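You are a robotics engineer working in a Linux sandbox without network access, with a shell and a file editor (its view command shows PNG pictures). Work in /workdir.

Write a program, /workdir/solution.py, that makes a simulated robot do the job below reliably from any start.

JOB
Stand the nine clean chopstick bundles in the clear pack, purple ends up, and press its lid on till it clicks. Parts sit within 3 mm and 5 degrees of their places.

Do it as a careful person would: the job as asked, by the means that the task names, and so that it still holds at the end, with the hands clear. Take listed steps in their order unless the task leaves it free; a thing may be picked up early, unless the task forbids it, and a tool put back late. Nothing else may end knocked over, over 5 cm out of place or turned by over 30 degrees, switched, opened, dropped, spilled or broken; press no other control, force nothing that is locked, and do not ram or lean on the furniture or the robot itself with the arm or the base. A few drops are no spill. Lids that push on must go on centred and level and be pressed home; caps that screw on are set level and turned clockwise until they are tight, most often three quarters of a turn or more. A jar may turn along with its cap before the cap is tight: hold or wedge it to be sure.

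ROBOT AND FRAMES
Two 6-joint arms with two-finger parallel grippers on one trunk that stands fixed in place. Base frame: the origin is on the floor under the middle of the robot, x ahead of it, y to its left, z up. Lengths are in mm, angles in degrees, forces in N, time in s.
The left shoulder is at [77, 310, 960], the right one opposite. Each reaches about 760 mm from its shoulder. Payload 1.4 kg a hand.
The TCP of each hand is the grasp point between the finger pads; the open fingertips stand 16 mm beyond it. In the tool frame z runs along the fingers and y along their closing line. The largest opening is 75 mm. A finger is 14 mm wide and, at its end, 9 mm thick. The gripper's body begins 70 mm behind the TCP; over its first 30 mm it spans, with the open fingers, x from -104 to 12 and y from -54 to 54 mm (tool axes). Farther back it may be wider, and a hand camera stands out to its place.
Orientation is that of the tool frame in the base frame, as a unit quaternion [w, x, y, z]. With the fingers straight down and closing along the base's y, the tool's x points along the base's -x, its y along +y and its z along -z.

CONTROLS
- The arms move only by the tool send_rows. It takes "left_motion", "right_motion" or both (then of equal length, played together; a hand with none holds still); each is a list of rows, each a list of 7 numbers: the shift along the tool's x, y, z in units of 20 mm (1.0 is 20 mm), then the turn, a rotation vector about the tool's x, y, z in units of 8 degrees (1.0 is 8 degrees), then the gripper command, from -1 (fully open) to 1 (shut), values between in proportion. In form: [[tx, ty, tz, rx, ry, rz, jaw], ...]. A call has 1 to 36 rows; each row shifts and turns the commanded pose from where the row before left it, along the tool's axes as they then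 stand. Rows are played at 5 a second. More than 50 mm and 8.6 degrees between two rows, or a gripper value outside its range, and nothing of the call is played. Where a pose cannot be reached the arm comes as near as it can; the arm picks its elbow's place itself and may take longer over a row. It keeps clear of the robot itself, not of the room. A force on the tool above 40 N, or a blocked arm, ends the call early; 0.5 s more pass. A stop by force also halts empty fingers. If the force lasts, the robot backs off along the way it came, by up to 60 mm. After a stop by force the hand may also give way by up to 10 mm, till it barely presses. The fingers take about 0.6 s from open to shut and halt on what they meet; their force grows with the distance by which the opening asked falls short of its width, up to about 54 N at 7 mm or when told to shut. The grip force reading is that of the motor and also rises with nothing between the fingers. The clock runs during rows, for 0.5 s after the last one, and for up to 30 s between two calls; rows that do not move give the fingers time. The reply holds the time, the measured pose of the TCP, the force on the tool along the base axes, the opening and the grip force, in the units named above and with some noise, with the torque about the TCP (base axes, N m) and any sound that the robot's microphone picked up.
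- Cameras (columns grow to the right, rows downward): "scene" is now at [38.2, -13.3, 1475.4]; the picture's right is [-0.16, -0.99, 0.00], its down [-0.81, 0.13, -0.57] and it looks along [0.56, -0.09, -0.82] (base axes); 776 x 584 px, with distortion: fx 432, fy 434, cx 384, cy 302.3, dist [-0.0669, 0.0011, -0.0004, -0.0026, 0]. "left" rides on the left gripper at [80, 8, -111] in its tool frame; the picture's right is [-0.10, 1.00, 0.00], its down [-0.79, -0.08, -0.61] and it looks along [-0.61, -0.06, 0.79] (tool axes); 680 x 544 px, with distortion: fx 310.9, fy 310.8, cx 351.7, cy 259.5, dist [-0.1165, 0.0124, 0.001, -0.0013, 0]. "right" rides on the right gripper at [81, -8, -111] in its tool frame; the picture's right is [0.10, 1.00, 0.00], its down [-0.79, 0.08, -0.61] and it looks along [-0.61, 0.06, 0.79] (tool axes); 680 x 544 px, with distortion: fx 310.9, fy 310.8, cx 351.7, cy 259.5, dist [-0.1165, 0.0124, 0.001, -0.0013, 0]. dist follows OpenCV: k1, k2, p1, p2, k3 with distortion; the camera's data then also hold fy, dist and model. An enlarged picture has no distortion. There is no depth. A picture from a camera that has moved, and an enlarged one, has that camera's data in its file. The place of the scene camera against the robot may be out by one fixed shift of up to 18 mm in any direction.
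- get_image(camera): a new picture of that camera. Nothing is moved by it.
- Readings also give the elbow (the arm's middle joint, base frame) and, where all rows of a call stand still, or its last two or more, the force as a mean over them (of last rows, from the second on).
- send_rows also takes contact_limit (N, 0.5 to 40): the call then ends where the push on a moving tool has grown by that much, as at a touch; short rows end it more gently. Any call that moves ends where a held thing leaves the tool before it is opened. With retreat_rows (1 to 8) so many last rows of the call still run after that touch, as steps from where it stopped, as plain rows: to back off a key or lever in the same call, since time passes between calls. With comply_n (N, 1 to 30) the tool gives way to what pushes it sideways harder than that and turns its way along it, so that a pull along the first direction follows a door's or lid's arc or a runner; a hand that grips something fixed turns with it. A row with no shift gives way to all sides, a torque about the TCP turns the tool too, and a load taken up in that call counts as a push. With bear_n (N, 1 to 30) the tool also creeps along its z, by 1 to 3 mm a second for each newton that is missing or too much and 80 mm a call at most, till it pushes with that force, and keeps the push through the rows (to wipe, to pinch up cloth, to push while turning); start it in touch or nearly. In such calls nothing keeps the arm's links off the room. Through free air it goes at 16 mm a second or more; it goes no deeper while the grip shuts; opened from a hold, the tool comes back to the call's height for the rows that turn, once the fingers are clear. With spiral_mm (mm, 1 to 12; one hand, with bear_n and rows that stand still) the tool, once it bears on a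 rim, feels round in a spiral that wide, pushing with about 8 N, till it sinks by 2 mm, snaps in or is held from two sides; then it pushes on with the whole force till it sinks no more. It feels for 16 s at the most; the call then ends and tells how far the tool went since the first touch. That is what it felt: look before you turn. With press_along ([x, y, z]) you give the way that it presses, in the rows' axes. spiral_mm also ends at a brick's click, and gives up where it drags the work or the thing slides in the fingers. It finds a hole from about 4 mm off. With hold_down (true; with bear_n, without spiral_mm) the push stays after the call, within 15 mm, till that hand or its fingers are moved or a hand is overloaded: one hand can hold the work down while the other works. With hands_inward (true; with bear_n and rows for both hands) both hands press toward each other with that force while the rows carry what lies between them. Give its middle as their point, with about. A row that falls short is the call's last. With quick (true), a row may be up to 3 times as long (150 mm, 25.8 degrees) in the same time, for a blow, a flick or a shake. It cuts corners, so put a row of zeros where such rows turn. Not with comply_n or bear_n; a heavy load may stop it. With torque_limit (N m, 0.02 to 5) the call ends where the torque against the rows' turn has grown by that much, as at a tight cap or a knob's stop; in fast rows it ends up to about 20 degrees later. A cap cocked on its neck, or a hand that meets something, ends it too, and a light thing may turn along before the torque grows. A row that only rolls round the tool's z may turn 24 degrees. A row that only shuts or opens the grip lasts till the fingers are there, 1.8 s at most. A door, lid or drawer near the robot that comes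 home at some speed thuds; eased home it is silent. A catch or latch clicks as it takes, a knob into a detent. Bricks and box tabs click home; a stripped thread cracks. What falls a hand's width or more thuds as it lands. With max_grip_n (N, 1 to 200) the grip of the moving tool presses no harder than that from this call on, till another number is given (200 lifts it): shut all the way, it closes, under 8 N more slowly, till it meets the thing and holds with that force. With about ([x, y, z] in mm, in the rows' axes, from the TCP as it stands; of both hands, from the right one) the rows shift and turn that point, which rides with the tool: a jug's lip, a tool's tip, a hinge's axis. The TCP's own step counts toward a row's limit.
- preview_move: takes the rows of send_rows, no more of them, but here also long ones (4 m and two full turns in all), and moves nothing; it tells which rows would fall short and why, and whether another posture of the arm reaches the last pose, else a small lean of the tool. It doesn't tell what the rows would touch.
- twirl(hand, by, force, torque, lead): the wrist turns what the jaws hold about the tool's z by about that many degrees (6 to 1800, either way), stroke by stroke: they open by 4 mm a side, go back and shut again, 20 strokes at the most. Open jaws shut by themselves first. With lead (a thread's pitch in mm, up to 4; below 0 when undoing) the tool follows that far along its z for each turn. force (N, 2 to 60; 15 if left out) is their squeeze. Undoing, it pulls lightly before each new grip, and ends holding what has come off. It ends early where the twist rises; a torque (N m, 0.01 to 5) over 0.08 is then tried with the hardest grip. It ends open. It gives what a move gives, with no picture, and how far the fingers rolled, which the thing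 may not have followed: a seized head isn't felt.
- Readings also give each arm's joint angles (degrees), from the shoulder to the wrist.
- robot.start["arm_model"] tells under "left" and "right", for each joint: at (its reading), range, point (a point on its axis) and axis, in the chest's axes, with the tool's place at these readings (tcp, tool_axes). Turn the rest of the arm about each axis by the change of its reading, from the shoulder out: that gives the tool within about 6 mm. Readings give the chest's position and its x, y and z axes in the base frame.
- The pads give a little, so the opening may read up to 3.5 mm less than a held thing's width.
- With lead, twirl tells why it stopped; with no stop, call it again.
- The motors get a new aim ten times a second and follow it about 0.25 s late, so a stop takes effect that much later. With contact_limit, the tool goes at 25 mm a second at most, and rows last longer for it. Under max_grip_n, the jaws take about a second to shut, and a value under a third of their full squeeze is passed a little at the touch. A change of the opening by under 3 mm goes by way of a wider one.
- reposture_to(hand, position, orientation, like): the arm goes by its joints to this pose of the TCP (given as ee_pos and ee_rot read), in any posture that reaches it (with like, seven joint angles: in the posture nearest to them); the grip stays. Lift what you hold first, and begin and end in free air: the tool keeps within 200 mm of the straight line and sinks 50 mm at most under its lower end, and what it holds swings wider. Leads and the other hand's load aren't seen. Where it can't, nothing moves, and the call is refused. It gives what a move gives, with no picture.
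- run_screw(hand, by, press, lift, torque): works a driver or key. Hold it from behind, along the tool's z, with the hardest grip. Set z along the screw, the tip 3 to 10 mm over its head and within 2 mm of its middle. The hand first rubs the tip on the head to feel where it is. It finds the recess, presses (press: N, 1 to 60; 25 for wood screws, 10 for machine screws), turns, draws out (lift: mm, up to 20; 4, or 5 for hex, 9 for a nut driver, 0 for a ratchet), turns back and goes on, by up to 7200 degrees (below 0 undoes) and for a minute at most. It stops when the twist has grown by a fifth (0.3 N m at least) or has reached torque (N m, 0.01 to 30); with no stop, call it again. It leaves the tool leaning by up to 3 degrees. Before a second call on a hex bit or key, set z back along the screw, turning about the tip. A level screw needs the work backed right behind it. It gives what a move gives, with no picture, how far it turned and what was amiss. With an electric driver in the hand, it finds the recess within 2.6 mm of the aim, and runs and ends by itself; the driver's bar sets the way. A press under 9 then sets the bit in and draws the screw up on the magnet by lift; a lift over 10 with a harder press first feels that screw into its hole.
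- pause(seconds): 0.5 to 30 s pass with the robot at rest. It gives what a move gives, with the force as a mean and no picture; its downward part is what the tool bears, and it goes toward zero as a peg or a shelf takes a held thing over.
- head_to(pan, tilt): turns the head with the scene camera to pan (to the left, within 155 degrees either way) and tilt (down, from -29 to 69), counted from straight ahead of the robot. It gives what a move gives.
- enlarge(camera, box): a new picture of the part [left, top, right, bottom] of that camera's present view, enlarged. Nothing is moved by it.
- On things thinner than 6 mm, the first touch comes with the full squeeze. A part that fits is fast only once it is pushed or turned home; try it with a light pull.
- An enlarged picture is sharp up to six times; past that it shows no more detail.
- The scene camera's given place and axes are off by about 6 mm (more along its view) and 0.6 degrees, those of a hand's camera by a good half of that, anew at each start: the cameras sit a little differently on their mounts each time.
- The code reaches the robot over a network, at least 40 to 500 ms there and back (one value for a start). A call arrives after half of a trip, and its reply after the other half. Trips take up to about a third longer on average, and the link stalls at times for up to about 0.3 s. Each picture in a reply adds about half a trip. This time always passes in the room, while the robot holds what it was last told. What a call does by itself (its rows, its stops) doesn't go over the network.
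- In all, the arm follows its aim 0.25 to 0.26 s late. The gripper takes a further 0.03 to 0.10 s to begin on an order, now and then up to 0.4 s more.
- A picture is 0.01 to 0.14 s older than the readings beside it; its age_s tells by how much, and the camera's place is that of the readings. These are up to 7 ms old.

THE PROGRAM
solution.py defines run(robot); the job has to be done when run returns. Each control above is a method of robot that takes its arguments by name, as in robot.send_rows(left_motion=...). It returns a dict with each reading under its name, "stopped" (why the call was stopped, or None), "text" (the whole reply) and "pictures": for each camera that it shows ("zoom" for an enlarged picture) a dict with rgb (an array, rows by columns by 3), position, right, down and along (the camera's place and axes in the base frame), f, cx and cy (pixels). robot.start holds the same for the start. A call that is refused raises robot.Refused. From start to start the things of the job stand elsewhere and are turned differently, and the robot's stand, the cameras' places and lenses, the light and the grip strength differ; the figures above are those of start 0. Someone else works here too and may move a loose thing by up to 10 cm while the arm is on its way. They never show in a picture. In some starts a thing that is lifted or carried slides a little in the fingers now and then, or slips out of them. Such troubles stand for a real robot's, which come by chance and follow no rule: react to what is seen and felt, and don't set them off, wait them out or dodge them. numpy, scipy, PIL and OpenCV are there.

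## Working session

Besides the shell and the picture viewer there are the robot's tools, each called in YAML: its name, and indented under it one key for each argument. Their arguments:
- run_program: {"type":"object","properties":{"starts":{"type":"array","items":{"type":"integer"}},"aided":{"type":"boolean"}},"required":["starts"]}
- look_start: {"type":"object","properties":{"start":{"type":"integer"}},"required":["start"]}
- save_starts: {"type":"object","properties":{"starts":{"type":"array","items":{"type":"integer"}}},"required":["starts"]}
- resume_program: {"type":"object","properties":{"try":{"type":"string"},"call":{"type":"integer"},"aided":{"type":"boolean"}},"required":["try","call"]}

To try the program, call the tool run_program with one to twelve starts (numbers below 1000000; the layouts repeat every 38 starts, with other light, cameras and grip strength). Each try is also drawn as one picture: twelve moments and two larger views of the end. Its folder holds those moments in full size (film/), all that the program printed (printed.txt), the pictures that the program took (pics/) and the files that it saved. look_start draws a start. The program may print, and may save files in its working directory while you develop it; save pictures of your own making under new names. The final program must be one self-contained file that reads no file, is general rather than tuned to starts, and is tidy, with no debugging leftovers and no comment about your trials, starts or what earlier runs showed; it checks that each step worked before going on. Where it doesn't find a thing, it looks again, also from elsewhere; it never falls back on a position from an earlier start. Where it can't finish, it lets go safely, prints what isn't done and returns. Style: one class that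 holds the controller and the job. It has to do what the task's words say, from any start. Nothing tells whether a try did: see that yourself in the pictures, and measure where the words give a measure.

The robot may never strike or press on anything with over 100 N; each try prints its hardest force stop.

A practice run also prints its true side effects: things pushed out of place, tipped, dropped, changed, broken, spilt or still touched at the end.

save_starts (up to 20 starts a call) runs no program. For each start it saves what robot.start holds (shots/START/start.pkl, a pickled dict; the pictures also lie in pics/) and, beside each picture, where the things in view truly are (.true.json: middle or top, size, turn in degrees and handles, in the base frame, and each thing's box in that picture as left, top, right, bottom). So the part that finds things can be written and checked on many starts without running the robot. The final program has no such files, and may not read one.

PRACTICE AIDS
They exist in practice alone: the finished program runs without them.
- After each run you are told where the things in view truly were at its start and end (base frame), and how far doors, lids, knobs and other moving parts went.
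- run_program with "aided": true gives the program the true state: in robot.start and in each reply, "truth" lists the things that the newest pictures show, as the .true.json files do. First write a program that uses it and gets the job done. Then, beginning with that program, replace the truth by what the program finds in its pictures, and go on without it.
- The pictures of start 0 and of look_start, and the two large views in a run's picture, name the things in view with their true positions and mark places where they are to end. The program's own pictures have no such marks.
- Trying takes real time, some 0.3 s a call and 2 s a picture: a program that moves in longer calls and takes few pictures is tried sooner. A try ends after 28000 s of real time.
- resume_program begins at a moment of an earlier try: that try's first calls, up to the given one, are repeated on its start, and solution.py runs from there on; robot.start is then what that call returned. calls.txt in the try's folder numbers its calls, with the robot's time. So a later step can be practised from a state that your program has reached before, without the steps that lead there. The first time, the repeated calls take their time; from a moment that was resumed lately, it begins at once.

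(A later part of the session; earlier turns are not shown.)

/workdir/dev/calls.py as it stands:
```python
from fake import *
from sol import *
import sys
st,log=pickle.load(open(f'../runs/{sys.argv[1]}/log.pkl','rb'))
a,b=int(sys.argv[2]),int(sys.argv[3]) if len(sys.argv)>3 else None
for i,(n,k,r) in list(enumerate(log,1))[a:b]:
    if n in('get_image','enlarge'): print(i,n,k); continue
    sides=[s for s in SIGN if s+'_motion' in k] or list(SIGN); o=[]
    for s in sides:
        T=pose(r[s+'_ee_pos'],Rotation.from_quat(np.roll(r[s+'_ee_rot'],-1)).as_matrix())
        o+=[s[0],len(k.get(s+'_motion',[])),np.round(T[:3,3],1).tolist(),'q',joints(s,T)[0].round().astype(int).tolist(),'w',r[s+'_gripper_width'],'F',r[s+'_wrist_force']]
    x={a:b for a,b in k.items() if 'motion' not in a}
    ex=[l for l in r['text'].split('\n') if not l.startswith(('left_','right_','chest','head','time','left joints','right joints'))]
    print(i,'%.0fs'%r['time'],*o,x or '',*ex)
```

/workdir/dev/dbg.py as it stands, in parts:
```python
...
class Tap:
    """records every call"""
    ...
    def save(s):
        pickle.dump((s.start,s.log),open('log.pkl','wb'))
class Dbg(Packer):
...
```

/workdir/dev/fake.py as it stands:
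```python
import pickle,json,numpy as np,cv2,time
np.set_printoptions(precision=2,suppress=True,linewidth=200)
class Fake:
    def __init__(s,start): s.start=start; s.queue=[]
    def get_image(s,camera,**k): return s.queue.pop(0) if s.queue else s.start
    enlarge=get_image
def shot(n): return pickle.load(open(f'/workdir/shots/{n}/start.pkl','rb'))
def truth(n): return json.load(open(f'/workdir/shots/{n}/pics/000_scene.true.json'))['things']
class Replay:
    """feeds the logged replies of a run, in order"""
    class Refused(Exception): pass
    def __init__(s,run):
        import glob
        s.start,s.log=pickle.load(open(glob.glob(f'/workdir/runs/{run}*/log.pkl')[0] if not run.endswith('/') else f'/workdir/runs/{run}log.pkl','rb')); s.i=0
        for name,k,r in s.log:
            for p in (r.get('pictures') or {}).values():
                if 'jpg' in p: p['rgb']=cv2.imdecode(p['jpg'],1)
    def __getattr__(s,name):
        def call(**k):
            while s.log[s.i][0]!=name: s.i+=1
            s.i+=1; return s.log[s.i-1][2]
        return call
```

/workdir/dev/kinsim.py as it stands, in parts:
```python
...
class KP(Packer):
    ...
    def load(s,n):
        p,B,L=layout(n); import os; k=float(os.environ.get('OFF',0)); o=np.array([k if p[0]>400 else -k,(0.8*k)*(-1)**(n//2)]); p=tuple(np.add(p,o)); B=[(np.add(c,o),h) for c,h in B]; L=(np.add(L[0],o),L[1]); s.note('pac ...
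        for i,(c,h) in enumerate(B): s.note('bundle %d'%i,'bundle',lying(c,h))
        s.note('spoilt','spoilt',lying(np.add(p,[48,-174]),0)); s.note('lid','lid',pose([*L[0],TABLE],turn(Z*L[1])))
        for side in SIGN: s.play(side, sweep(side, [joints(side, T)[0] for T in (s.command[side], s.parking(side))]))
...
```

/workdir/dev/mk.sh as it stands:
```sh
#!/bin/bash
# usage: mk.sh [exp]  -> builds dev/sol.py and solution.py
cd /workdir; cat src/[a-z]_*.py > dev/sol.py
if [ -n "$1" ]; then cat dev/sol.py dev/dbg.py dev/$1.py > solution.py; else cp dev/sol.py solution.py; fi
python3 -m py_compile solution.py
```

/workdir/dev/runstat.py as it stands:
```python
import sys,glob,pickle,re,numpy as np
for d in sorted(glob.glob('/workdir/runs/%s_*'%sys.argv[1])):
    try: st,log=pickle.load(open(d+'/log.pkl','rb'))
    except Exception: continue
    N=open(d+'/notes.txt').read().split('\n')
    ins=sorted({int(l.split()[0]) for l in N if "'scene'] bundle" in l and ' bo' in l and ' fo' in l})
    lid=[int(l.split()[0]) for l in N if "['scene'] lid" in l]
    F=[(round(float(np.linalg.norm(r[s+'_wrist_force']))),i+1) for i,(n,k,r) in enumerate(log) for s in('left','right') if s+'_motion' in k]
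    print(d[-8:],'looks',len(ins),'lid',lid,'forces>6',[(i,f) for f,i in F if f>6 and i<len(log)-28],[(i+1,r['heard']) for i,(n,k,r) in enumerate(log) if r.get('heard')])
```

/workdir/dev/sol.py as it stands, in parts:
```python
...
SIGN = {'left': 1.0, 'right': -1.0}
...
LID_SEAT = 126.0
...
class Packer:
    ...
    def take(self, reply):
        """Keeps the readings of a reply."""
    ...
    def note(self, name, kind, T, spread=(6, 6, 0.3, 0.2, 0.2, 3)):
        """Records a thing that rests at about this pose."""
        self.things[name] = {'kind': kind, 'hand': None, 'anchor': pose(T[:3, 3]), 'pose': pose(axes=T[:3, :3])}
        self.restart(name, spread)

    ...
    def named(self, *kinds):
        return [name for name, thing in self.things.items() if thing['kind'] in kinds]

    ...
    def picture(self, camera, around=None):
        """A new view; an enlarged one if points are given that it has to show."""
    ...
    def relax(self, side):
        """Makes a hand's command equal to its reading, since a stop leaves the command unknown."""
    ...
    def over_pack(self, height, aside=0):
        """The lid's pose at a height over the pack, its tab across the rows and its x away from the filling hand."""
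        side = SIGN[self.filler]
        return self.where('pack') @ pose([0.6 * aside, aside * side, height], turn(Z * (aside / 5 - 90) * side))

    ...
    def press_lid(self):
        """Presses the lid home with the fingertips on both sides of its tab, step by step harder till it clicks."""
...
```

```bash
cd /workdir/dev; export OMP_NUM_THREADS=1; cp plain_032.py ../solution.py; python3 calls.py 033_start191 385 414 | cut -c1-420; echo; python3 calls.py 033_start191 582 600 | cut -c1-420; grep -n "^3[6-9][0-9] \|^4[01][0-9] \|^5[5-9][0-9] " ../runs/033_start191/notes.txt | cut -c1-200
```

```text
386 get_image {'camera': 'right'}
387 998s r 17 [258.7, -460.4, 1022.3] q [-38, -6, 99, 73, 0, -3] w 4.3 F [-0.3, 0.0, -0.5] 
388 1021s l 3 [256.5, 480.9, 1031.9] q [43, -8, 100, 69, -3, 7] w 37.0 F [0.0, -0.1, 0.6] 
389 1025s l 17 [436.0, 143.2, 821.8] q [-21, 38, 90, 44, 1, -20] w 37.0 F [-0.7, 0.7, 0.0] 
390 get_image {'camera': 'left'}
391 1028s l 4 [441.7, 137.0, 792.8] q [-22, 42, 89, 40, 1, -21] w 37.0 F [-0.1, 0.5, 0.1] 
392 1029s l 1 [444.9, 137.4, 788.6] q [-21, 42, 90, 38, 1, -21] w 37.0 F [0.8, -1.0, -0.6] 
393 1030s l 1 [441.6, 139.4, 785.8] q [-21, 43, 91, 38, 2, -21] w 37.0 F [-1.4, 0.0, 0.1] 
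394 1032s l 4 [442.4, 138.6, 761.4] q [-21, 46, 91, 35, 2, -21] w 37.0 F [0.1, 0.7, -0.1] 
395 1033s l 3 [442.4, 138.4, 761.4] q [-21, 46, 91, 35, 2, -21] w 24.9 F [0.6, -0.2, 0.7] 
396 1035s l 4 [435.2, 141.4, 810.7] q [-21, 41, 88, 45, 2, -21] w 24.9 F [-0.7, -0.8, -1.2] 
397 1040s l 16 [441.2, 91.9, 863.0] q [-9, 42, 93, 30, -60, -3] w 24.9 F [0.1, -0.5, -1.2] 
398 enlarge {'camera': 'scene', 'box': [224, 310, 354, 409]}
399 1046s r 21 [529.6, 15.5, 917.8] q [26, 60, 35, 61, 18, 45] w 59.7 F [1.2, -0.4, 1.0] 
400 get_image {'camera': 'right'}
401 1049s r 6 [532.7, 41.6, 852.3] q [28, 78, 14, 67, 18, 46] w 59.7 F [-2.2, -1.1, -0.1] 
402 1050s r 1 [532.6, 41.6, 836.1] q [28, 78, 16, 65, 18, 46] w 59.7 F [0.7, -0.1, 0.4]  right hand out of reach, approached as far as the arm can: row 1 (row 1: the arm can't take that pose from this posture; short by 19.0 mm and 3.0 degrees) stops so far: 1 stopped in row 1 (right hand): the arm was blocked; the commanded pose is now the measured one
403 1052s l 0 [441.4, 94.7, 859.7] q [-9, 42, 93, 30, -59, -3] w 24.9 F [-0.2, -0.4, -1.0] r 0 [534.7, 41.4, 838.9] q [28, 77, 18, 63, 18, 46] w 59.7 F [-0.5, -0.6, 0.7] {'hand': 'right', 'position': [532.6, 41.6, 836.1], 'like': [27.8, 78.2, 0.0, 16.2, 64.8, 71.8, 46.1], 'orientation': [0.0480201006190441, 0.1270531828878875, 0.963403268669572, 0.2310967342291497]} stops so far: 1
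404 1053s r 3 [546.4, 52.8, 851.0] q [28, 76, 18, 59, 20, 47] w 59.8 F [1.8, 2.3, 3.3]  stops so far: 1
405 1055s r 5 [540.2, 44.1, 915.2] q [27, 63, 31, 57, 19, 46] w 59.9 F [1.8, 4.3, -0.5]  stops so far: 1
406 1060s r 22 [252.0, -453.6, 1007.7] q [-38, -5, 102, 73, 0, -3] w 59.4 F [-0.4, 0.7, -0.6]  stops so far: 2 stopped in row 22 (right hand): the arm was blocked; the commanded pose is now the measured one
407 1062s l 0 [438.4, 91.9, 862.7] q [-9, 42, 93, 30, -60, -3] w 24.9 F [0.1, -0.5, 0.6] r 0 [246.7, -448.8, 998.9] q [-38, -5, 104, 73, 0, -3] w 59.4 F [-0.2, 1.0, -1.0] {'hand': 'right', 'position': [252.0, -453.6, 1007.7], 'like': [-38.4, -5.1, 0.0, 102.3, 72.7, 89.7, -2.7], 'orientation': [0.08302246061380503, 0.30508253599048835, 0.9482565380950261, -0.029007847684341517]} stops so far: 2
408 1063s r 3 [249.7, -451.2, 1003.1] q [-38, -5, 103, 73, 0, -3] w 59.4 F [-1.1, -0.1, -1.2]  stops so far: 2
409 1064s l 0 [438.1, 92.2, 862.5] q [-9, 42, 94, 30, -60, -3] w 24.9 F [-0.8, 0.8, 0.1] r 0 [249.8, -451.3, 1003.2] q [-38, -5, 103, 73, 0, -3] w 59.4 F [-0.8, 0.3, -1.1] {'hand': 'left', 'position': [438.4, 91.9, 862.7], 'like': [9.1, 42.0, 0.0, 93.6, 30.2, 29.8, 3.2], 'orientation': [0.05298349821006117, 0.10696668506559519, 0.8537341032338159, -0.5068421432547361]} stops so far: 2
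410 1068s l 15 [434.8, 77.9, 823.7] q [-19, 42, 89, 37, -31, -2] w 0.0 F [0.4, -0.3, -0.3]  heard: thud stops so far: 2 stopped in row 9 (left hand): the held thing left the tool; the commanded pose is now the measured one
411 1069s l 0 [433.5, 77.9, 823.1] q [-19, 42, 89, 37, -31, -2] w 0.0 F [-0.1, 0.1, -0.6] r 0 [250.1, -451.4, 1003.5] q [-38, -5, 103, 73, 1, -3] w 59.4 F [-0.1, -0.2, -0.3] {'hand': 'left', 'position': [434.8, 77.9, 823.7], 'like': [19.2, 41.8, 0.0, 88.4, 37.0, 59.4, 2.1], 'orientation': [0.058015056861136755, 0.17204465138130207, 0.9432448037939992, -0.27807216909303484]} stops so far: 2
412 1070s l 3 [433.4, 78.0, 823.1] q [-19, 42, 88, 37, -31, -2] w 37.9 F [-0.5, -0.5, -0.3]  stops so far: 2
413 1075s l 18 [257.2, 477.5, 1030.0] q [43, -8, 100, 69, -3, 7] w 37.9 F [1.4, -0.3, -0.1]  stops so far: 2
414 1076s l 0 [257.2, 477.5, 1030.0] q [43, -8, 100, 69, -3, 7] w 37.9 F [0.2, 0.4, -0.6] r 0 [250.1, -451.4, 1003.5] q [-38, -5, 103, 73, 1, -3] w 59.4 F [0.5, 0.5, -0.4] {'hand': 'right', 'position': [250.1, -451.4, 1003.5], 'like': [-38.4, -5.1, 0.0, 103.2, 72.6, 89.5, -2.7], 'orientation': [0.0769949569954698, 0.30498002446257516, 0.9489378466065043, -0.023998428154432143]} stops so far: 2

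583 1518s r 1 [501.2, -47.1, 806.0] q [34, 74, 26, 79, 0, -60] w 37.1 F [-1.8, -0.8, 0.2]  stops so far: 2
584 1520s r 5 [506.9, -45.2, 806.9] q [34, 70, 34, 72, -1, -60] w 37.1 F [-3.8, 0.4, 9.9]  stops so far: 2
585 1521s r 2 [477.2, -64.8, 782.4] q [34, 74, 32, 80, -1, -59] w 36.8 F [-4.3, -1.8, 15.4]  stops so far: 2
586 1523s r 3 [491.6, -60.8, 780.6] q [34, 74, 34, 75, -3, -59] w 0.0 F [-2.5, -0.6, 14.1]  stops so far: 2
587 1524s r 3 [493.0, -58.9, 779.4] q [34, 75, 31, 77, -2, -60] w 38.0 F [-0.7, 0.3, 16.8]  stops so far: 2
588 1526s r 6 [466.4, -71.6, 770.0] q [34, 80, 24, 86, 0, -60] w 38.0 F [2.5, 1.3, -1.6]  stops so far: 2
589 1527s l 0 [256.1, 481.1, 1030.2] q [43, -8, 100, 69, -3, 7] w 4.2 F [-0.2, 0.2, -0.9] r 0 [473.0, -66.9, 779.7] q [34, 79, 23, 86, 0, -60] w 38.0 F [1.6, 1.6, -0.9] {'hand': 'left', 'position': [256.1, 481.1, 1030.2], 'like': [-43.2, -8.0, 0.0, 100.2, 69.0, 87.4, -6.9], 'orientation': [0.15802963333463588, -0.30405701603626145, 0.9381759244803066, 0.04900919008479214]} stops so far: 2
590 1529s l 3 [256.1, 481.0, 1030.2] q [43, -8, 100, 69, -3, 7] w 38.2 F [-0.7, 0.3, -0.2]  stops so far: 2
591 1530s l 0 [256.1, 481.1, 1030.2] q [43, -8, 100, 69, -3, 7] w 38.2 F [0.1, -0.2, -0.1] r 0 [471.0, -68.9, 778.2] q [34, 79, 24, 86, 0, -60] w 38.0 F [-0.3, 0.5, 1.2] {'hand': 'right', 'position': [471.7, -67.9, 778.4], 'like': [33.9, 79.3, 0.0, 23.7, 86.3, 89.7, -60.2], 'orientation': [0.07798183234934739, 0.7298299694233793, -0.678841848271883, -0.02099510870943968]} stops so far: 2
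592 1531s r 3 [470.5, -68.7, 776.6] q [34, 80, 23, 87, 0, -60] w 38.0 F [1.3, 0.5, -0.7]  stops so far: 2
593 1532s r 5 [466.9, -70.3, 789.3] q [34, 79, 22, 89, 0, -60] w 38.0 F [-0.2, 0.2, -0.7]  right hand out of reach, approached as far as the arm can: row 2 (row 2: joint 4 at its end (1 is at the shoulder); short by 7.0 mm and 0.0 degrees) stops so far: 2
594 1544s r 30 [252.7, -459.8, 1006.4] q [-40, -5, 102, 72, 2, -4] w 38.0 F [-0.3, -0.2, -0.5]  stops so far: 3 stopped in row 30 (right hand): the arm was blocked; the commanded pose is now the measured one
595 1545s l 0 [256.1, 481.1, 1030.2] q [43, -8, 100, 69, -3, 7] w 38.2 F [0.5, -0.3, 0.2] r 0 [253.4, -460.7, 1007.3] q [-40, -5, 102, 72, 2, -4] w 38.0 F [-0.9, 0.7, -0.9] {'hand': 'left', 'position': [256.1, 481.1, 1030.2], 'like': [-43.2, -8.0, 0.0, 100.2, 69.0, 87.5, -6.9], 'orientation': [0.15802963333463588, -0.30405701603626145, 0.9381759244803066, 0.04900919008479214]} stops so far: 3
596 1546s l 3 [256.1, 481.1, 1030.2] q [43, -8, 100, 69, -3, 7] w 38.2 F [0.0, 0.1, -0.3]  stops so far: 3
597 1547s l 0 [256.1, 481.1, 1030.2] q [43, -8, 100, 69, -3, 7] w 38.2 F [-0.1, -0.2, -0.6] r 0 [255.0, -461.9, 1009.3] q [-40, -5, 101, 72, 2, -4] w 38.0 F [-0.4, 0.9, -1.4] {'hand': 'right', 'position': [254.9, -462.0, 1009.4], 'like': [-40.3, -4.6, 0.0, 101.4, 71.9, 88.1, -3.7], 'orientation': [0.0980102426055564, 0.31103250459518406, 0.9450987679821509, -0.0210021948440478]} stops so far: 3
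598 1548s r 3 [255.0, -461.9, 1009.3] q [-40, -5, 101, 72, 2, -4] w 38.0 F [0.1, -0.1, -0.5]  stops so far: 3
599 enlarge {'camera': 'scene', 'box': [406, 251, 535, 349]}
600 get_image {'camera': 'scene'}
85:360 >>> Setback: the bundle slipped out of the fingers.
86:370 measure ['left'] ck:9|6:999|8:|9:9|id:998
87:372 measure ['left'] ck:9|6:399|8:|9:|id:999
88:374 measure ['left'] ck:9|6:|8:|9:|id:998
89:376 measure ['left'] ck:9|6:|8:|9:9|id:997
90:380 measure ['right'] ck:9|6:9|8:989|9:999|id:890
91:382 measure ['right'] ck:8|6:|8:99|9:999|id:998
92:384 measure ['right'] ck:9|6:|8:999|9:96|id:995
93:386 measure ['right'] ck:9|6:5|8:|9:|id:896
94:387 measure ['scene', 'left', 'left', 'left', 'left', 'right', 'right', 'right', 'right'] bundle 0 ba4 cu9 si4 moved [ 0.  -0.9  4.7  0.5  0.2  0. ]
95:387     lid lid [191.2 -20.6  -0.4] z [  0.  -0. 100.]
96:387     bundle 0 bundle [ 58.5 288.9  11.9] z [-100.    3.    0.]
97:387     bundle 7 spoilt [  48.4 -170.8   12.4] z [-100.    1.   -0.]
98:387 surveyed 4 + 5
99:390 measure ['left'] ck:|6:8|8:|9:|id:995|0:99
100:400 measure ['right', 'scene'] bundle 0 ba9 cu7 moved [-2.1  0.1  2.5 -0.4 -2.1 -0. ]
101:402 >>> Setback: a move was stopped in row 1 (right hand): the arm was blocked; the commanded pose is now the measured one.
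102:406 >>> Setback: a move was stopped in row 22 (right hand): the arm was blocked; the commanded pose is now the measured one.
103:410 >>> Setback: the bundle slipped out of the fingers.
131:559 measure ['left'] ck:9|9:9|id:121
132:561 measure ['left'] ck:9|9:|id:550
133:563 measure ['left'] ck:5|9:|id:540
134:565 measure ['left'] ck:5|9:9|id:461
135:569 measure ['right'] ck:5|9:969|id:200
136:571 measure ['right'] ck:4|9:979|id:310
137:573 measure ['right'] ck:7|9:9|id:441
138:575 measure ['right'] ck:5|9:|id:302
139:576 measure ['scene', 'left', 'left', 'left', 'left', 'right', 'right', 'right', 'right'] bundle 0 ba7 cu9 si7 moved [-8.3 -0.6  2.2  0.3 -0.1 -1.2]
140:576     lid lid [191.2 -20.7  -0.3] z [  0.   0. 100.]
141:576     bundle 0 bundle [106.8  11.6  16.6] z [ 11. -99.  -5.]
142:576     bundle 7 spoilt [  48.4 -170.8   12.4] z [-100.    1.   -0.]
143:576 surveyed 2 + 7
144:579 measure ['right'] ck:|9:|id:|0:9
145:588 >>> Setback: the right hand missed.
146:594 >>> Setback: a move was stopped in row 30 (right hand): the arm was blocked; the commanded pose is now the measured one.
```

```bash
cd /workdir/dev; export OMP_NUM_THREADS=1; python3 calls.py 033_start222 455 498 | cut -c1-300; python3 runstat.py 033
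```

```text
456 934s r 2 [492.5, 46.8, 1010.4] q [23, 35, 93, -31, 69, -4] w 2.8 F [-0.5, -0.8, -0.9] 
457 936s r 3 [493.2, 46.7, 1008.6] q [23, 35, 93, -31, 68, -5] w 33.7 F [0.8, 0.1, 0.4] 
458 937s r 3 [493.9, 29.1, 1048.6] q [21, 31, 91, -23, 70, -5] w 33.7 F [-0.5, 0.5, -0.1] 
459 943s r 27 [257.8, -480.1, 1028.7] q [-43, -6, 98, 71, 3, -8] w 33.7 F [0.5, 0.9, 0.6] 
460 945s l 3 [259.1, 475.3, 1030.1] q [41, -9, 101, 68, -2, 7] w 34.1 F [1.1, 0.8, 0.5] 
461 950s l 24 [483.9, 63.7, 1058.8] q [-17, 36, 48, 73, -52, 63] w 34.1 F [-1.4, 0.6, -0.8] 
462 951s l 1 [485.3, 60.5, 1055.7] q [-17, 36, 49, 72, -52, 64] w 34.1 F [-1.7, 0.5, -0.9] 
463 952s l 1 [484.6, 60.6, 1049.1] q [-17, 36, 50, 72, -52, 64] w 34.1 F [-1.3, -0.3, -0.7] 
464 953s l 1 [484.3, 60.6, 1051.8] q [-17, 36, 49, 73, -52, 64] w 34.1 F [-2.2, -0.9, -0.4] 
465 955s l 7 [488.2, 57.7, 1016.2] q [-17, 34, 62, 61, -53, 63] w 34.1 F [0.7, -1.1, 1.8] 
466 956s l 1 [485.3, 58.4, 1015.9] q [-17, 33, 63, 61, -53, 64] w 34.1 F [0.2, 0.4, 2.5] 
467 956s l 1 [483.7, 59.5, 1015.9] q [-17, 33, 63, 61, -53, 64] w 34.1 F [0.7, -0.2, 1.7] 
468 957s l 2 [484.4, 60.0, 1015.6] q [-17, 33, 63, 61, -53, 64] w 34.1 F [2.2, 0.2, 3.4] 
469 958s l 2 [483.2, 58.6, 1015.2] q [-17, 32, 65, 59, -53, 64] w 34.1 F [1.9, -0.3, 4.6] 
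470 959s l 2 [484.3, 57.6, 1014.6] q [-17, 32, 65, 59, -54, 64] w 34.1 F [1.9, 0.2, 5.4] 
471 960s l 2 [482.8, 57.5, 1014.4] q [-16, 31, 67, 57, -55, 64] w 34.1 F [1.1, -0.4, 6.3] 
472 961s l 2 [483.9, 57.7, 1014.0] q [-16, 31, 68, 56, -55, 64] w 34.1 F [1.4, 0.0, 6.7] 
473 962s l 2 [484.7, 57.3, 1013.2] q [-16, 31, 69, 55, -56, 64] w 34.1 F [-0.2, -0.1, 6.8] 
474 963s l 2 [485.5, 57.1, 1012.9] q [-16, 31, 70, 54, -57, 64] w 34.1 F [1.3, -0.3, 8.8] 
475 964s l 2 [484.5, 57.5, 1012.5] q [-16, 30, 71, 53, -57, 65] w 34.1 F [-0.2, 0.1, 8.7] 
476 965s l 2 [484.3, 57.6, 1012.1] q [-16, 30, 72, 52, -58, 65] w 34.1 F [0.9, -0.4, 11.0] 
477 966s l 2 [485.6, 57.2, 1011.7] q [-15, 30, 73, 51, -59, 65] w 34.0 F [0.7, -0.2, 11.3] 
478 967s l 2 [486.0, 57.4, 1011.4] q [-15, 30, 74, 49, -60, 66] w 34.0 F [0.0, -0.5, 11.7] 
479 968s l 2 [485.3, 57.9, 1011.6] q [-15, 29, 75, 48, -60, 66] w 34.0 F [-0.2, -1.2, 12.2] 
480 969s l 2 [485.4, 58.2, 1011.3] q [-15, 29, 76, 47, -61, 66] w 34.0 F [0.6, -1.0, 13.2] 
481 970s l 2 [486.5, 57.9, 1010.7] q [-15, 28, 77, 45, -61, 66] w 34.0 F [-0.1, 0.8, 15.1]  heard: snap
482 971s l 2 [486.4, 58.0, 1010.4] q [-14, 28, 78, 44, -62, 66] w 34.0 F [-0.6, 0.7, 15.3] 
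483 972s l 2 [486.1, 58.2, 1010.3] q [-14, 27, 80, 42, -63, 66] w 34.1 F [-0.7, -0.5, 14.8] 
484 973s l 2 [485.9, 58.7, 1010.1] q [-14, 27, 81, 41, -63, 66] w 34.1 F [-1.0, -0.4, 16.2] 
485 974s l 2 [485.9, 58.5, 1009.8] q [-14, 27, 82, 40, -64, 67] w 34.1 F [0.4, 0.8, 18.2] 
486 975s l 2 [485.6, 58.6, 1009.6] q [-14, 27, 83, 39, -65, 67] w 33.6 F [-0.2, 0.2, 19.1] 
487 976s l 2 [485.5, 58.9, 1009.5] q [-14, 26, 83, 38, -65, 67] w 33.6 F [-0.3, -0.7, 19.2] 
488 977s l 2 [485.4, 58.9, 1009.2] q [-13, 26, 84, 37, -66, 67] w 33.6 F [-0.8, -0.1, 20.0] 
489 978s l 2 [484.7, 58.8, 1007.8] q [-13, 26, 85, 35, -66, 67] w 33.6 F [-1.4, 1.1, 21.7] 
490 979s l 2 [483.9, 59.4, 1007.0] q [-13, 26, 86, 34, -67, 68] w 33.6 F [-2.1, -0.7, 22.0] 
491 980s l 2 [484.4, 59.1, 1006.6] q [-13, 26, 87, 33, -68, 68] w 33.6 F [-1.7, 1.1, 22.6] 
492 981s l 2 [484.6, 59.0, 1006.4] q [-13, 25, 88, 32, -68, 68] w 33.5 F [-2.3, 1.8, 21.8] 
493 982s l 2 [484.7, 59.0, 1004.9] q [-13, 25, 88, 31, -69, 68] w 33.5 F [-2.1, 1.3, 23.7] 
494 983s l 2 [484.8, 59.3, 1002.4] q [-13, 26, 89, 30, -70, 68] w 33.5 F [-2.5, 0.8, 24.2] 
495 987s l 18 [480.7, 64.0, 1014.6] q [-17, 32, 64, 62, -52, 64] w 34.1 F [-0.5, 0.4, 0.3] 
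496 989s l 6 [478.8, 65.7, 1068.7] q [-16, 37, 44, 78, -52, 64] w 34.1 F [-3.0, -1.0, -1.3] 
497 995s l 24 [260.5, 476.9, 1029.4] q [41, -9, 101, 68, -2, 8] w 34.1 F [0.1, 1.0, 0.3] 
498 enlarge {'camera': 'scene', 'box': [231, 180, 398, 306]}
start191 looks 11 lid [741, 785] forces>6 [(584, 11), (585, 16), (586, 14), (587, 17)] [(202, 'thud'), (410, 'thud'), (549, 'thud'), (781, 'snap')]
start222 looks 9 lid [448, 498] forces>6 [] [(481, 'snap')]
```

```bash
cd /workdir/runs; ls 032_start222/pics | tail -6; ls 033_start222/pics | tail -6; cat 032_start222/pics/537_zoom.json; echo; f=$(ls 033_start222/pics/*zoom.json | tail -1); cat $f; ls 032_start222/film; python3 - <<'E'
import cv2,glob,numpy as np
a=cv2.imread('032_start222/pics/537_zoom.png'); b=cv2.imread(sorted(glob.glob('033_start222/pics/*zoom.png'))[-1])
print(a.shape,b.shape)
cv2.imwrite('../pics/m.png',np.hstack([cv2.resize(i[60:,180:640],None,fx=2,fy=2,interpolation=cv2.INTER_CUBIC) for i in(a,b)]))
E
```

```text
468_zoom.json
468_zoom.png
488_zoom.json
488_zoom.png
537_zoom.json
537_zoom.png
476_zoom.json
476_zoom.png
495_zoom.json
495_zoom.png
546_zoom.json
546_zoom.png
{"position": [35.2, -7.2, 1471.7], "right": [-0.088, -0.9961, 0.0], "down": [-0.8448, 0.0746, -0.5299], "along": [0.5278, -0.0466, -0.8481], "f": 1715.5, "cx": 715.0, "cy": 565.8, "age_s": 0.044}
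{"position": [35.2, -7.0, 1471.6], "right": [-0.0861, -0.9963, 0.0], "down": [-0.8454, 0.073, -0.5291], "along": [0.5272, -0.0455, -0.8485], "f": 1704.9, "cx": 710.6, "cy": 566.4, "age_s": 0.037}00_0s.png
01_39s.png
02_66s.png
03_134s.png
04_167s.png
05_240s.png
06_306s.png
07_437s.png
08_547s.png
09_762s.png
10_891s.png
11_994s.png
(584, 776, 3) (584, 776, 3)
```

View /workdir/pics/m.png

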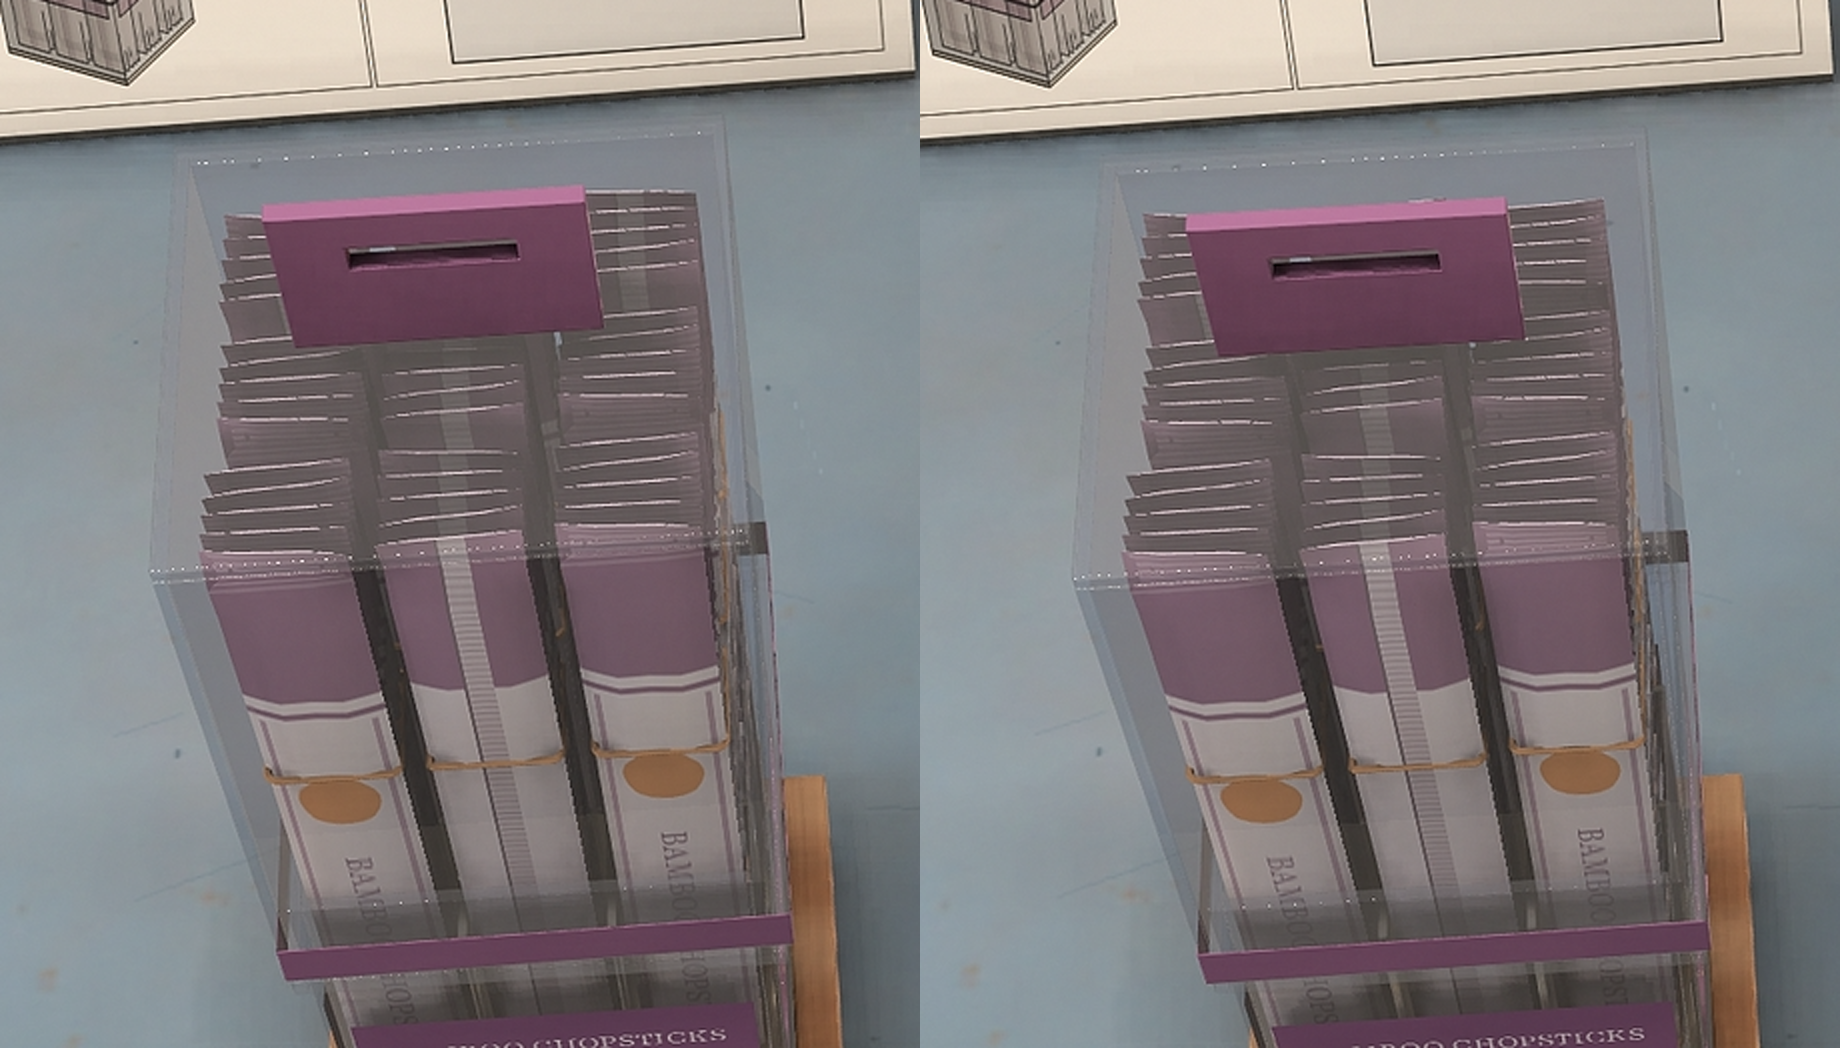

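```bash
cd /workdir/dev; export OMP_NUM_THREADS=1; python3 - <<'E'
import pickle,glob,numpy as np
from sol import *
for d in sorted(glob.glob('../runs/03[01]_*')):
    try: st,log=pickle.load(open(d+'/log.pkl','rb'))
    except Exception: continue
    for i,(n,k,r) in enumerate(log):
        if r.get('heard') and 'snap' in str(r['heard']):
            s='left' if 'left_motion' in k else 'right'
            def dip(r):
                R=Rotation.from_quat(np.roll(r[s+'_ee_rot'],-1)).as_matrix(); return round(np.degrees(np.arcsin(-R[2,2])))
            j=i
            while log[j][2][s+'_wrist_force'][2]>2.5: j-=1
            e=max(range(i,min(i+20,len(log))),key=lambda m:log[m][2].get(s+'_wrist_force',[0,0,0])[2])
            print(d[-12:],s,np.round(r[s+'_ee_pos']),'steps',i-j,e-i,'F',r[s+'_wrist_force'],log[e][2][s+'_wrist_force'],'dip',dip(log[j][2]),dip(r),dip(log[e][2]),'z',log[j][2][s+'_ee_pos'][2],r[s+'_ee_pos'][2],log[e][2][s+'_ee_pos'][2])
E
cat exp_m.py | head -40; cat h2.py | head -30
```

```text
030_start131 right [ 482.   -3. 1021.] steps 19 5 F [-2.0, -1.5, 15.1] [-1.5, -1.8, 17.9] dip 47 30 26 z 1024.8 1020.7 1020.0
030_start136 right [ 438.  -57. 1011.] steps 11 12 F [-0.6, -0.6, 12.9] [-3.2, -3.4, 24.2] dip 50 42 33 z 1015.0 1010.8 1002.5
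030_start149 right [ 390.   -3. 1013.] steps 13 9 F [-1.6, -1.8, 15.3] [-3.7, -4.0, 23.2] dip 56 45 37 z 1017.6 1013.4 1005.4
030_start150 right [ 432. -106. 1012.] steps 16 7 F [-4.3, -3.7, 20.9] [-4.5, -2.2, 22.4] dip 61 48 40 z 1017.9 1011.9 1004.8
031_start157 right [ 440.  -89. 1029.] steps 17 9 F [-3.4, -0.8, 19.2] [-4.1, 0.3, 25.0] dip 55 39 28 z 1029.8 1028.6 1024.1
031_start158 left [ 382.   56. 1020.] steps 11 11 F [-1.6, 4.1, 14.2] [-3.7, 3.1, 25.1] dip 53 45 34 z 1022.9 1019.6 1013.2
031_start160 right [ 336. -112. 1014.] steps 10 6 F [-2.2, -4.9, 20.1] [-4.0, -1.5, 24.7] dip 52 45 38 z 1017.9 1013.6 1007.4
031_start163 right [ 437.  -55. 1014.] steps 12 10 F [-0.4, 0.1, 14.9] [-2.9, -0.7, 23.5] dip 48 38 31 z 1018.4 1014.4 1006.3
031_start164 right [ 382. -156. 1014.] steps 10 3 F [-2.1, -2.8, 17.6] [-3.4, -2.8, 22.7] dip 65 58 56 z 1018.6 1013.9 1010.3
031_start165 right [ 490. -102. 1012.] steps 13 12 F [-1.2, -0.3, 15.1] [-6.9, -1.1, 23.2] dip 55 45 34 z 1015.7 1011.5 1003.2
031_start170 right [ 427. -104. 1019.] steps 13 9 F [-4.3, -3.6, 19.0] [-5.8, -2.1, 23.6] dip 57 47 36 z 1022.5 1018.9 1013.0
031_start172 right [ 435. -102. 1021.] steps 13 11 F [-2.7, -1.3, 15.1] [-5.3, -2.4, 22.8] dip 53 41 31 z 1023.9 1020.7 1013.7
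031_start177 right [ 431. -155. 1015.] steps 11 6 F [-4.1, -2.7, 17.2] [-7.0, -4.6, 24.5] dip 60 52 47 z 1018.5 1015.3 1009.1
031_start184 left [ 484.   57. 1014.] steps 18 5 F [-0.1, -0.5, 13.6] [-2.2, 0.0, 17.9] dip 49 33 29 z 1018.8 1014.2 1013.2
031_start186 right [ 386. -110. 1009.] steps 10 8 F [-0.1, -0.2, 14.9] [-2.1, -1.6, 23.9] dip 50 41 34 z 1013.7 1009.1 1002.0

import builtins, traceback, sys, copy
PATIENCE=8
def instrument(P):
    def show(*a):
        builtins.print('[%d]'%P.robot.n,*a); P.say('>>>',*a)
        e=sys.exc_info()[1]
        if e is not None and not isinstance(e,RuntimeError): builtins.print(traceback.format_exc())
    globals()['print']=show
class Dropper(Dbg):
    left=None
    def pick(s):
        k=len(s.named('standing')); s.left=s.plan.pop(k,None); super().pick()
    def choose_bundle(s):
        try: return super().choose_bundle()
        except RuntimeError as e:
            if s.setbacks>=2 and 'lid' in s.plan:
                print('SKIP',e)
                while len(s.named('standing'))<9: s.things[s.expect_in_cell()]['kind']='standing'
                s.setbacks=0; s.recover=lambda:s.__dict__.pop('recover')
            raise
    def pick_lid(s):
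        s.left=s.plan.pop('lid',None); super().pick_lid()
    def play(s,side,path,**k):
        for name in s.held_by(side):
            if s.left is None or s.jaw[side]<0.9: continue
            c=np.array([(T@s.held(name))[:3,3] for T in [s.command[side]]+list(path)]); d=np.cumsum(norm(np.diff(c,axis=0),axis=1))
            if d[-1]>s.left:
                i=int(np.searchsorted(d,s.left)); rows=[]
                for j,T in enumerate(path[:i+2]):
                    rows.append([*map(float,gap(s.command[side],T)/([20]*3+[8]*3)),1. if j<i else -0.3]); s.command[side]=T
                for f in range(0,len(rows),36): s.take(s.robot.send_rows(**{side+'_motion':rows[f:f+36]}))
                s.jaw[side]=-0.3; s.left=None; print('DROP',name,c[i]-s.where('pack')[:3,3],(path[i]@s.held(name))[:3,2]); del s.things[name]
                s.command[side]=s.read[side]; raise RuntimeError('dropped')
            s.left-=d[-1]
        super().play(side,path,**k)
def run(robot):
    t=Tap(robot); P=Dropper(t); instrument(P); rng=np.random.default_rng(int(abs(robot.start['left_ee_pos'][0])*10))
    P.plan={int(k):rng.uniform(60,900) for k in rng.choice(9,4,replace=False)}; P.plan['lid']=rng.uniform(60,700)
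    try: P.work()
from sv import *
from multiprocessing import Pool
import glob
def cases(run):
    st,log,snaps=load(run); out=[]; last=None
    for i,s in enumerate(snaps):
        if s[0][0]=='looked' and i:
            tr=sorted({tuple(t['centre']) for n in s[0][1] for t in log[n-1][2].get('truth',[]) if t['name'] in('chopstick bundle','clear lid')})
            if tr!=last or not tr: out.append((run,i))
            last=tr
    return out
def one(a):
    run,i=a; st,log,snaps=load(run); P,views=restore(snaps[i],log); P.look_around=lambda:views; o=[]
    tr={tuple(t['centre']):t for v in views for t in v['truth'] or []}
    tp=[t['centre'] for e in log for t in e[2].get('truth') or [] if t['name']=='clear pack']
    pk=P.where('pack')[:3,3]; off=np.r_[pk[:2]-tp[0][:2],0] if tp else 0*pk
    old={n:id(t) for n,t in P.things.items()}; keep=dict(P.things); cand=P.candidates
    def cands(clues,kind,count):
        C=np.array(list(cand(clues,kind,count))); v=P.likeness(partial(evidence,clues),kind,pk,C); g=grain(clues,C)*(kind!='lid'); k=np.argsort(-v-g)[:3]
        o.append('   %s cands '%kind+' | '.join('%s %.2f%+.2f'%((C[j,:3,3]-pk).round().astype(int).tolist(),v[j],g[j]) for j in k)); return C
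    P.candidates=cands; t0=time.time(); P.survey()
    for n in P.named('lid','bundle','spoilt'):
        if id(P.things[n])!=old.get(n):
            T=thing_solids(P.things[n]['kind'],P.where(n))[0][0]; c=T[:3,3]-off+(T[:3,2]*16 if n=='lid' else 0); z=T[:3,2]
            t=min(tr.values(),key=lambda t:norm(c-t['centre'])) if tr else dict(centre=c,name='',tilt=0,yaw=0)
            o.append('  %s %s %s err %s tilt %d/%d yaw %d/%d'%(P.things[n]['kind'],t['name'][:3],(T[:3,3]-pk).round(),(c-t['centre']).round(),np.degrees(np.arccos(z[2])),t['tilt'],(np.degrees(np.arctan2(z[1],z[0]))+90)%180,t['yaw']%180)+(' stains %.2f'%P.stains(views,n) if n!='lid' else ''))
    print(run,i,'call',snaps[i][1],'%.0fs'%(time.time()-t0),len(P.named('bundle','standing')),'lid' in P.things,'\n'+'\n'.join(o),flush=True)
if __name__=='__main__':
    A=[]
    for a in sys.argv[1:]:
```

```bash
cd /workdir/dev; export OMP_NUM_THREADS=1; python3 - <<'E'
import pickle,base64,zlib
snaps=pickle.load(open('../runs/033_start222/snaps.pkl','rb'))
tag,n,d,tr=snaps[-1]; print(tag[0],n,d.keys())
d={k:v for k,v in d.items() if k in('state','cover','slot','things','lens','filler','tilt','spare')}
blob=base64.b64encode(zlib.compress(pickle.dumps(d))).decode()
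open('exp_p.py','w').write('''
import base64,zlib
BLOB=%r
def run(robot):
    t=Tap(robot)
    P=Dbg.__new__(Dbg); P.robot=t; P.read,P.opening,P.clicked,P.closed={},{},False,False; P.setbacks,P.searching=0,False
    P.take(robot.start); P.__dict__.update(pickle.loads(zlib.decompress(base64.b64decode(BLOB)))); P.random=np.random.default_rng(0)
    P.command=dict(P.read); P.jaw={s:0. for s in SIGN}
    for s in SIGN: P.relax(s)
    P.whole=P.picture('scene'); print([x for x in t.truth if 'lid' in x['name'] or 'pack' in x['name']])
    for n in P.named('bundle'): del P.things[n]
    P.note('lid','lid',P.over_pack(LID_SEAT+1),(0.7,0.7,3,1,1,1))
    try: P.press_lid()
    except RuntimeError as e: print(e)
    print([x for x in t.truth if 'lid' in x['name']])
    for i,(n,k,r) in enumerate(t.log): print(i,r.get('left_ee_pos'),r.get('left_wrist_force'),r.get('heard'))
    t.save()
'''%blob)
E
./mk.sh exp_p
```

```text
surveyed 29 dict_keys(['read', 'opening', 'clicked', 'closed', 'setbacks', 'searching', 'lens', 'state', 'cover', 'slot', 'things', 'random', 'command', 'jaw', 'spare', 'filler', 'tilt'])
```

resume_program:
  try: "032_start222"
  call: 488
  aided: true

```text
start 222: the program ran to its end; ended at 1050 s after 45 calls; force stops 0; side effects: none; picture: runs/034_start222/film.png
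truly, at the start (base frame, mm): chopstick bundle middle [592.0, 164.0, 752.0], turned -87.0 degrees; chopstick bundle middle [557.0, 216.0, 752.0], turned -91.0 degrees; chopstick bundle middle [483.0, 281.0, 752.0], turned -88.0 degrees; chopstick bundle middle [507.0, 336.0, 752.0], turned -87.0 degrees; chopstick bundle middle [500.0, 393.0, 752.0], turned -88.0 degrees; chopstick bundle middle [561.0, -50.0, 752.0], turned -81.0 degrees; chopstick bundle middle [514.0, -173.0, 752.0], turned -90.0 degrees; chopstick bundle middle [561.0, -229.0, 752.0], turned -90.0 degrees; chopstick bundle middle [515.0, -310.0, 752.0], turned -74.0 degrees; clear lid middle [662.0, 59.0, 822.0], turned -97.0 degrees; blue chopstick rest middle [420.0, -475.0, 748.0], turned -6.0 degrees; yellow chopstick rest middle [420.0, -405.0, 748.0], turned 5.0 degrees; scrap tray middle [435.0, 645.0, 752.0], turned -90.0 degrees; thumb nut middle [560.0, 525.0, 747.0], turned -90.0 degrees; thumb nut middle [560.0, 575.0, 747.0], turned -90.0 degrees; black chopstick middle [600.0, -445.0, 758.0], turned 0.0 degrees
truly, at the end (base frame, mm): chopstick bundle middle [455.0, 20.0, 872.0], turned 89.0 degrees; chopstick bundle middle [518.0, 50.0, 872.0], turned 90.0 degrees; chopstick bundle middle [485.0, 51.0, 872.0], turned -90.0 degrees; chopstick bundle middle [485.0, 19.0, 872.0], turned 89.0 degrees; chopstick bundle middle [454.0, 51.0, 872.0], turned -91.0 degrees; chopstick bundle middle [516.0, 82.0, 872.0], turned -90.0 degrees; chopstick bundle middle [517.0, 18.0, 872.0], turned -90.0 degrees; chopstick bundle middle [485.0, 81.0, 872.0], turned 90.0 degrees; chopstick bundle middle [453.0, 81.0, 872.0], turned 90.0 degrees; clear lid middle [486.0, 50.0, 949.0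], turned -90.0 degrees; blue chopstick rest middle [420.0, -475.0, 748.0], turned -6.0 degrees; yellow chopstick rest middle [420.0, -405.0, 748.0], turned 5.0 degrees; scrap tray middle [435.0, 645.0, 752.0], turned -90.0 degrees; thumb nut middle [560.0, 525.0, 747.0], turned -90.0 degrees; thumb nut middle [560.0, 575.0, 747.0], turned -90.0 degrees; bamboo case middle [505.0, -715.0, 753.0], turned -90.0 degrees
[{'name': 'clear lid', 'centre': [485.0, 50.0, 949.0], 'size': [104.0, 104.0, 165.0], 'yaw': -90.0, 'tilt': 0, 'foot_top_z': [866.0, 1031.0]}]
the lid is not home
[{'name': 'clear lid', 'centre': [486.0, 50.0, 949.0], 'size': [104.0, 104.0, 165.0], 'yaw': -90.0, 'tilt': 0, 'foot_top_z': [866.0, 1031.0]}]
0 [262.1, 474.0, 1028.6] [-0.5, -0.1, 0.1] None
1 [262.1, 474.0, 1028.6] [0.1, 0.1, 0.0] None
2 None None None
3 [262.1, 474.0, 1028.6] [-0.6, -1.0, 0.4] None
4 [484.6, 64.2, 1053.6] [0.1, -0.1, 0.0] None
5 [485.1, 60.6, 1049.0] [0.9, 0.1, 0.3] None
6 [484.0, 59.3, 1043.0] [-2.4, 1.3, -1.0] None
7 [485.0, 58.9, 1046.1] [-0.6, 0.1, 0.0] None
8 [486.1, 56.0, 1014.9] [1.6, -0.1, 2.8] None
9 [485.1, 57.3, 1014.1] [1.2, -0.9, 3.3] None
10 [482.4, 58.0, 1013.3] [-1.4, 0.0, 3.8] None
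11 [483.5, 59.1, 1013.1] [0.8, 0.8, 6.3] None
12 [484.3, 56.8, 1012.6] [1.3, 0.4, 7.7] None
13 [485.0, 56.3, 1012.5] [0.7, 0.5, 8.5] None
14 [484.7, 56.8, 1012.2] [0.4, -0.1, 8.0] None
15 [485.7, 56.2, 1011.7] [0.8, 0.7, 9.8] None
16 [486.1, 56.4, 1011.5] [0.0, -0.3, 11.3] None
17 [486.3, 57.4, 1011.6] [0.2, 0.6, 11.3] None
18 [486.2, 57.4, 1011.5] [0.9, 0.0, 11.3] None
19 [486.1, 57.6, 1011.2] [-0.2, -0.5, 13.3] None
20 [485.9, 57.8, 1010.8] [0.3, -0.1, 13.4] None
21 [485.8, 58.0, 1010.6] [-0.3, -0.3, 14.4] None
22 [486.2, 57.7, 1010.1] [-0.3, 0.9, 16.1] None
23 [486.1, 57.9, 1009.8] [-0.3, 1.4, 17.5] None
24 [485.7, 58.2, 1009.6] [-1.8, -0.9, 17.2] None
25 [485.7, 58.0, 1009.4] [-1.1, 0.4, 17.7] None
26 [485.4, 58.1, 1009.3] [-1.1, 0.6, 18.8] None
27 [485.5, 58.3, 1008.8] [-1.9, -0.5, 20.6] None
28 [485.3, 58.3, 1008.2] [-1.3, 0.8, 21.5] None
29 [484.5, 58.7, 1007.4] [-2.2, 0.3, 21.4] None
30 [484.2, 58.8, 1006.5] [-1.8, 0.1, 21.5] None
31 [484.2, 58.8, 1006.2] [-1.7, 0.8, 22.0] None
32 [484.2, 59.0, 1005.8] [-1.8, -0.4, 22.8] None
33 [484.4, 58.9, 1003.3] [-2.4, 0.8, 24.2] None
34 [484.5, 59.0, 1001.6] [-2.4, 1.1, 25.2] None
35 [484.7, 58.9, 1000.8] [-2.8, 1.8, 26.7] None
36 [484.6, 59.1, 1000.6] [-3.9, 1.4, 26.4] None
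37 [484.4, 59.1, 1000.4] [-3.9, 1.1, 27.6] None
38 [483.9, 59.6, 1000.4] [-2.8, 0.0, 29.0] None
39 [483.9, 59.5, 1000.2] [-3.9, 0.8, 30.1] None
40 [483.9, 59.5, 1000.0] [-4.7, 1.3, 30.4] None
41 [481.8, 62.1, 1013.5] [-1.3, 1.2, 3.2] None
42 [480.6, 68.3, 1051.2] [-2.2, 0.2, -0.9] None
43 [260.9, 478.0, 1031.8] [1.5, 0.7, 0.3] None
44 None None None
```

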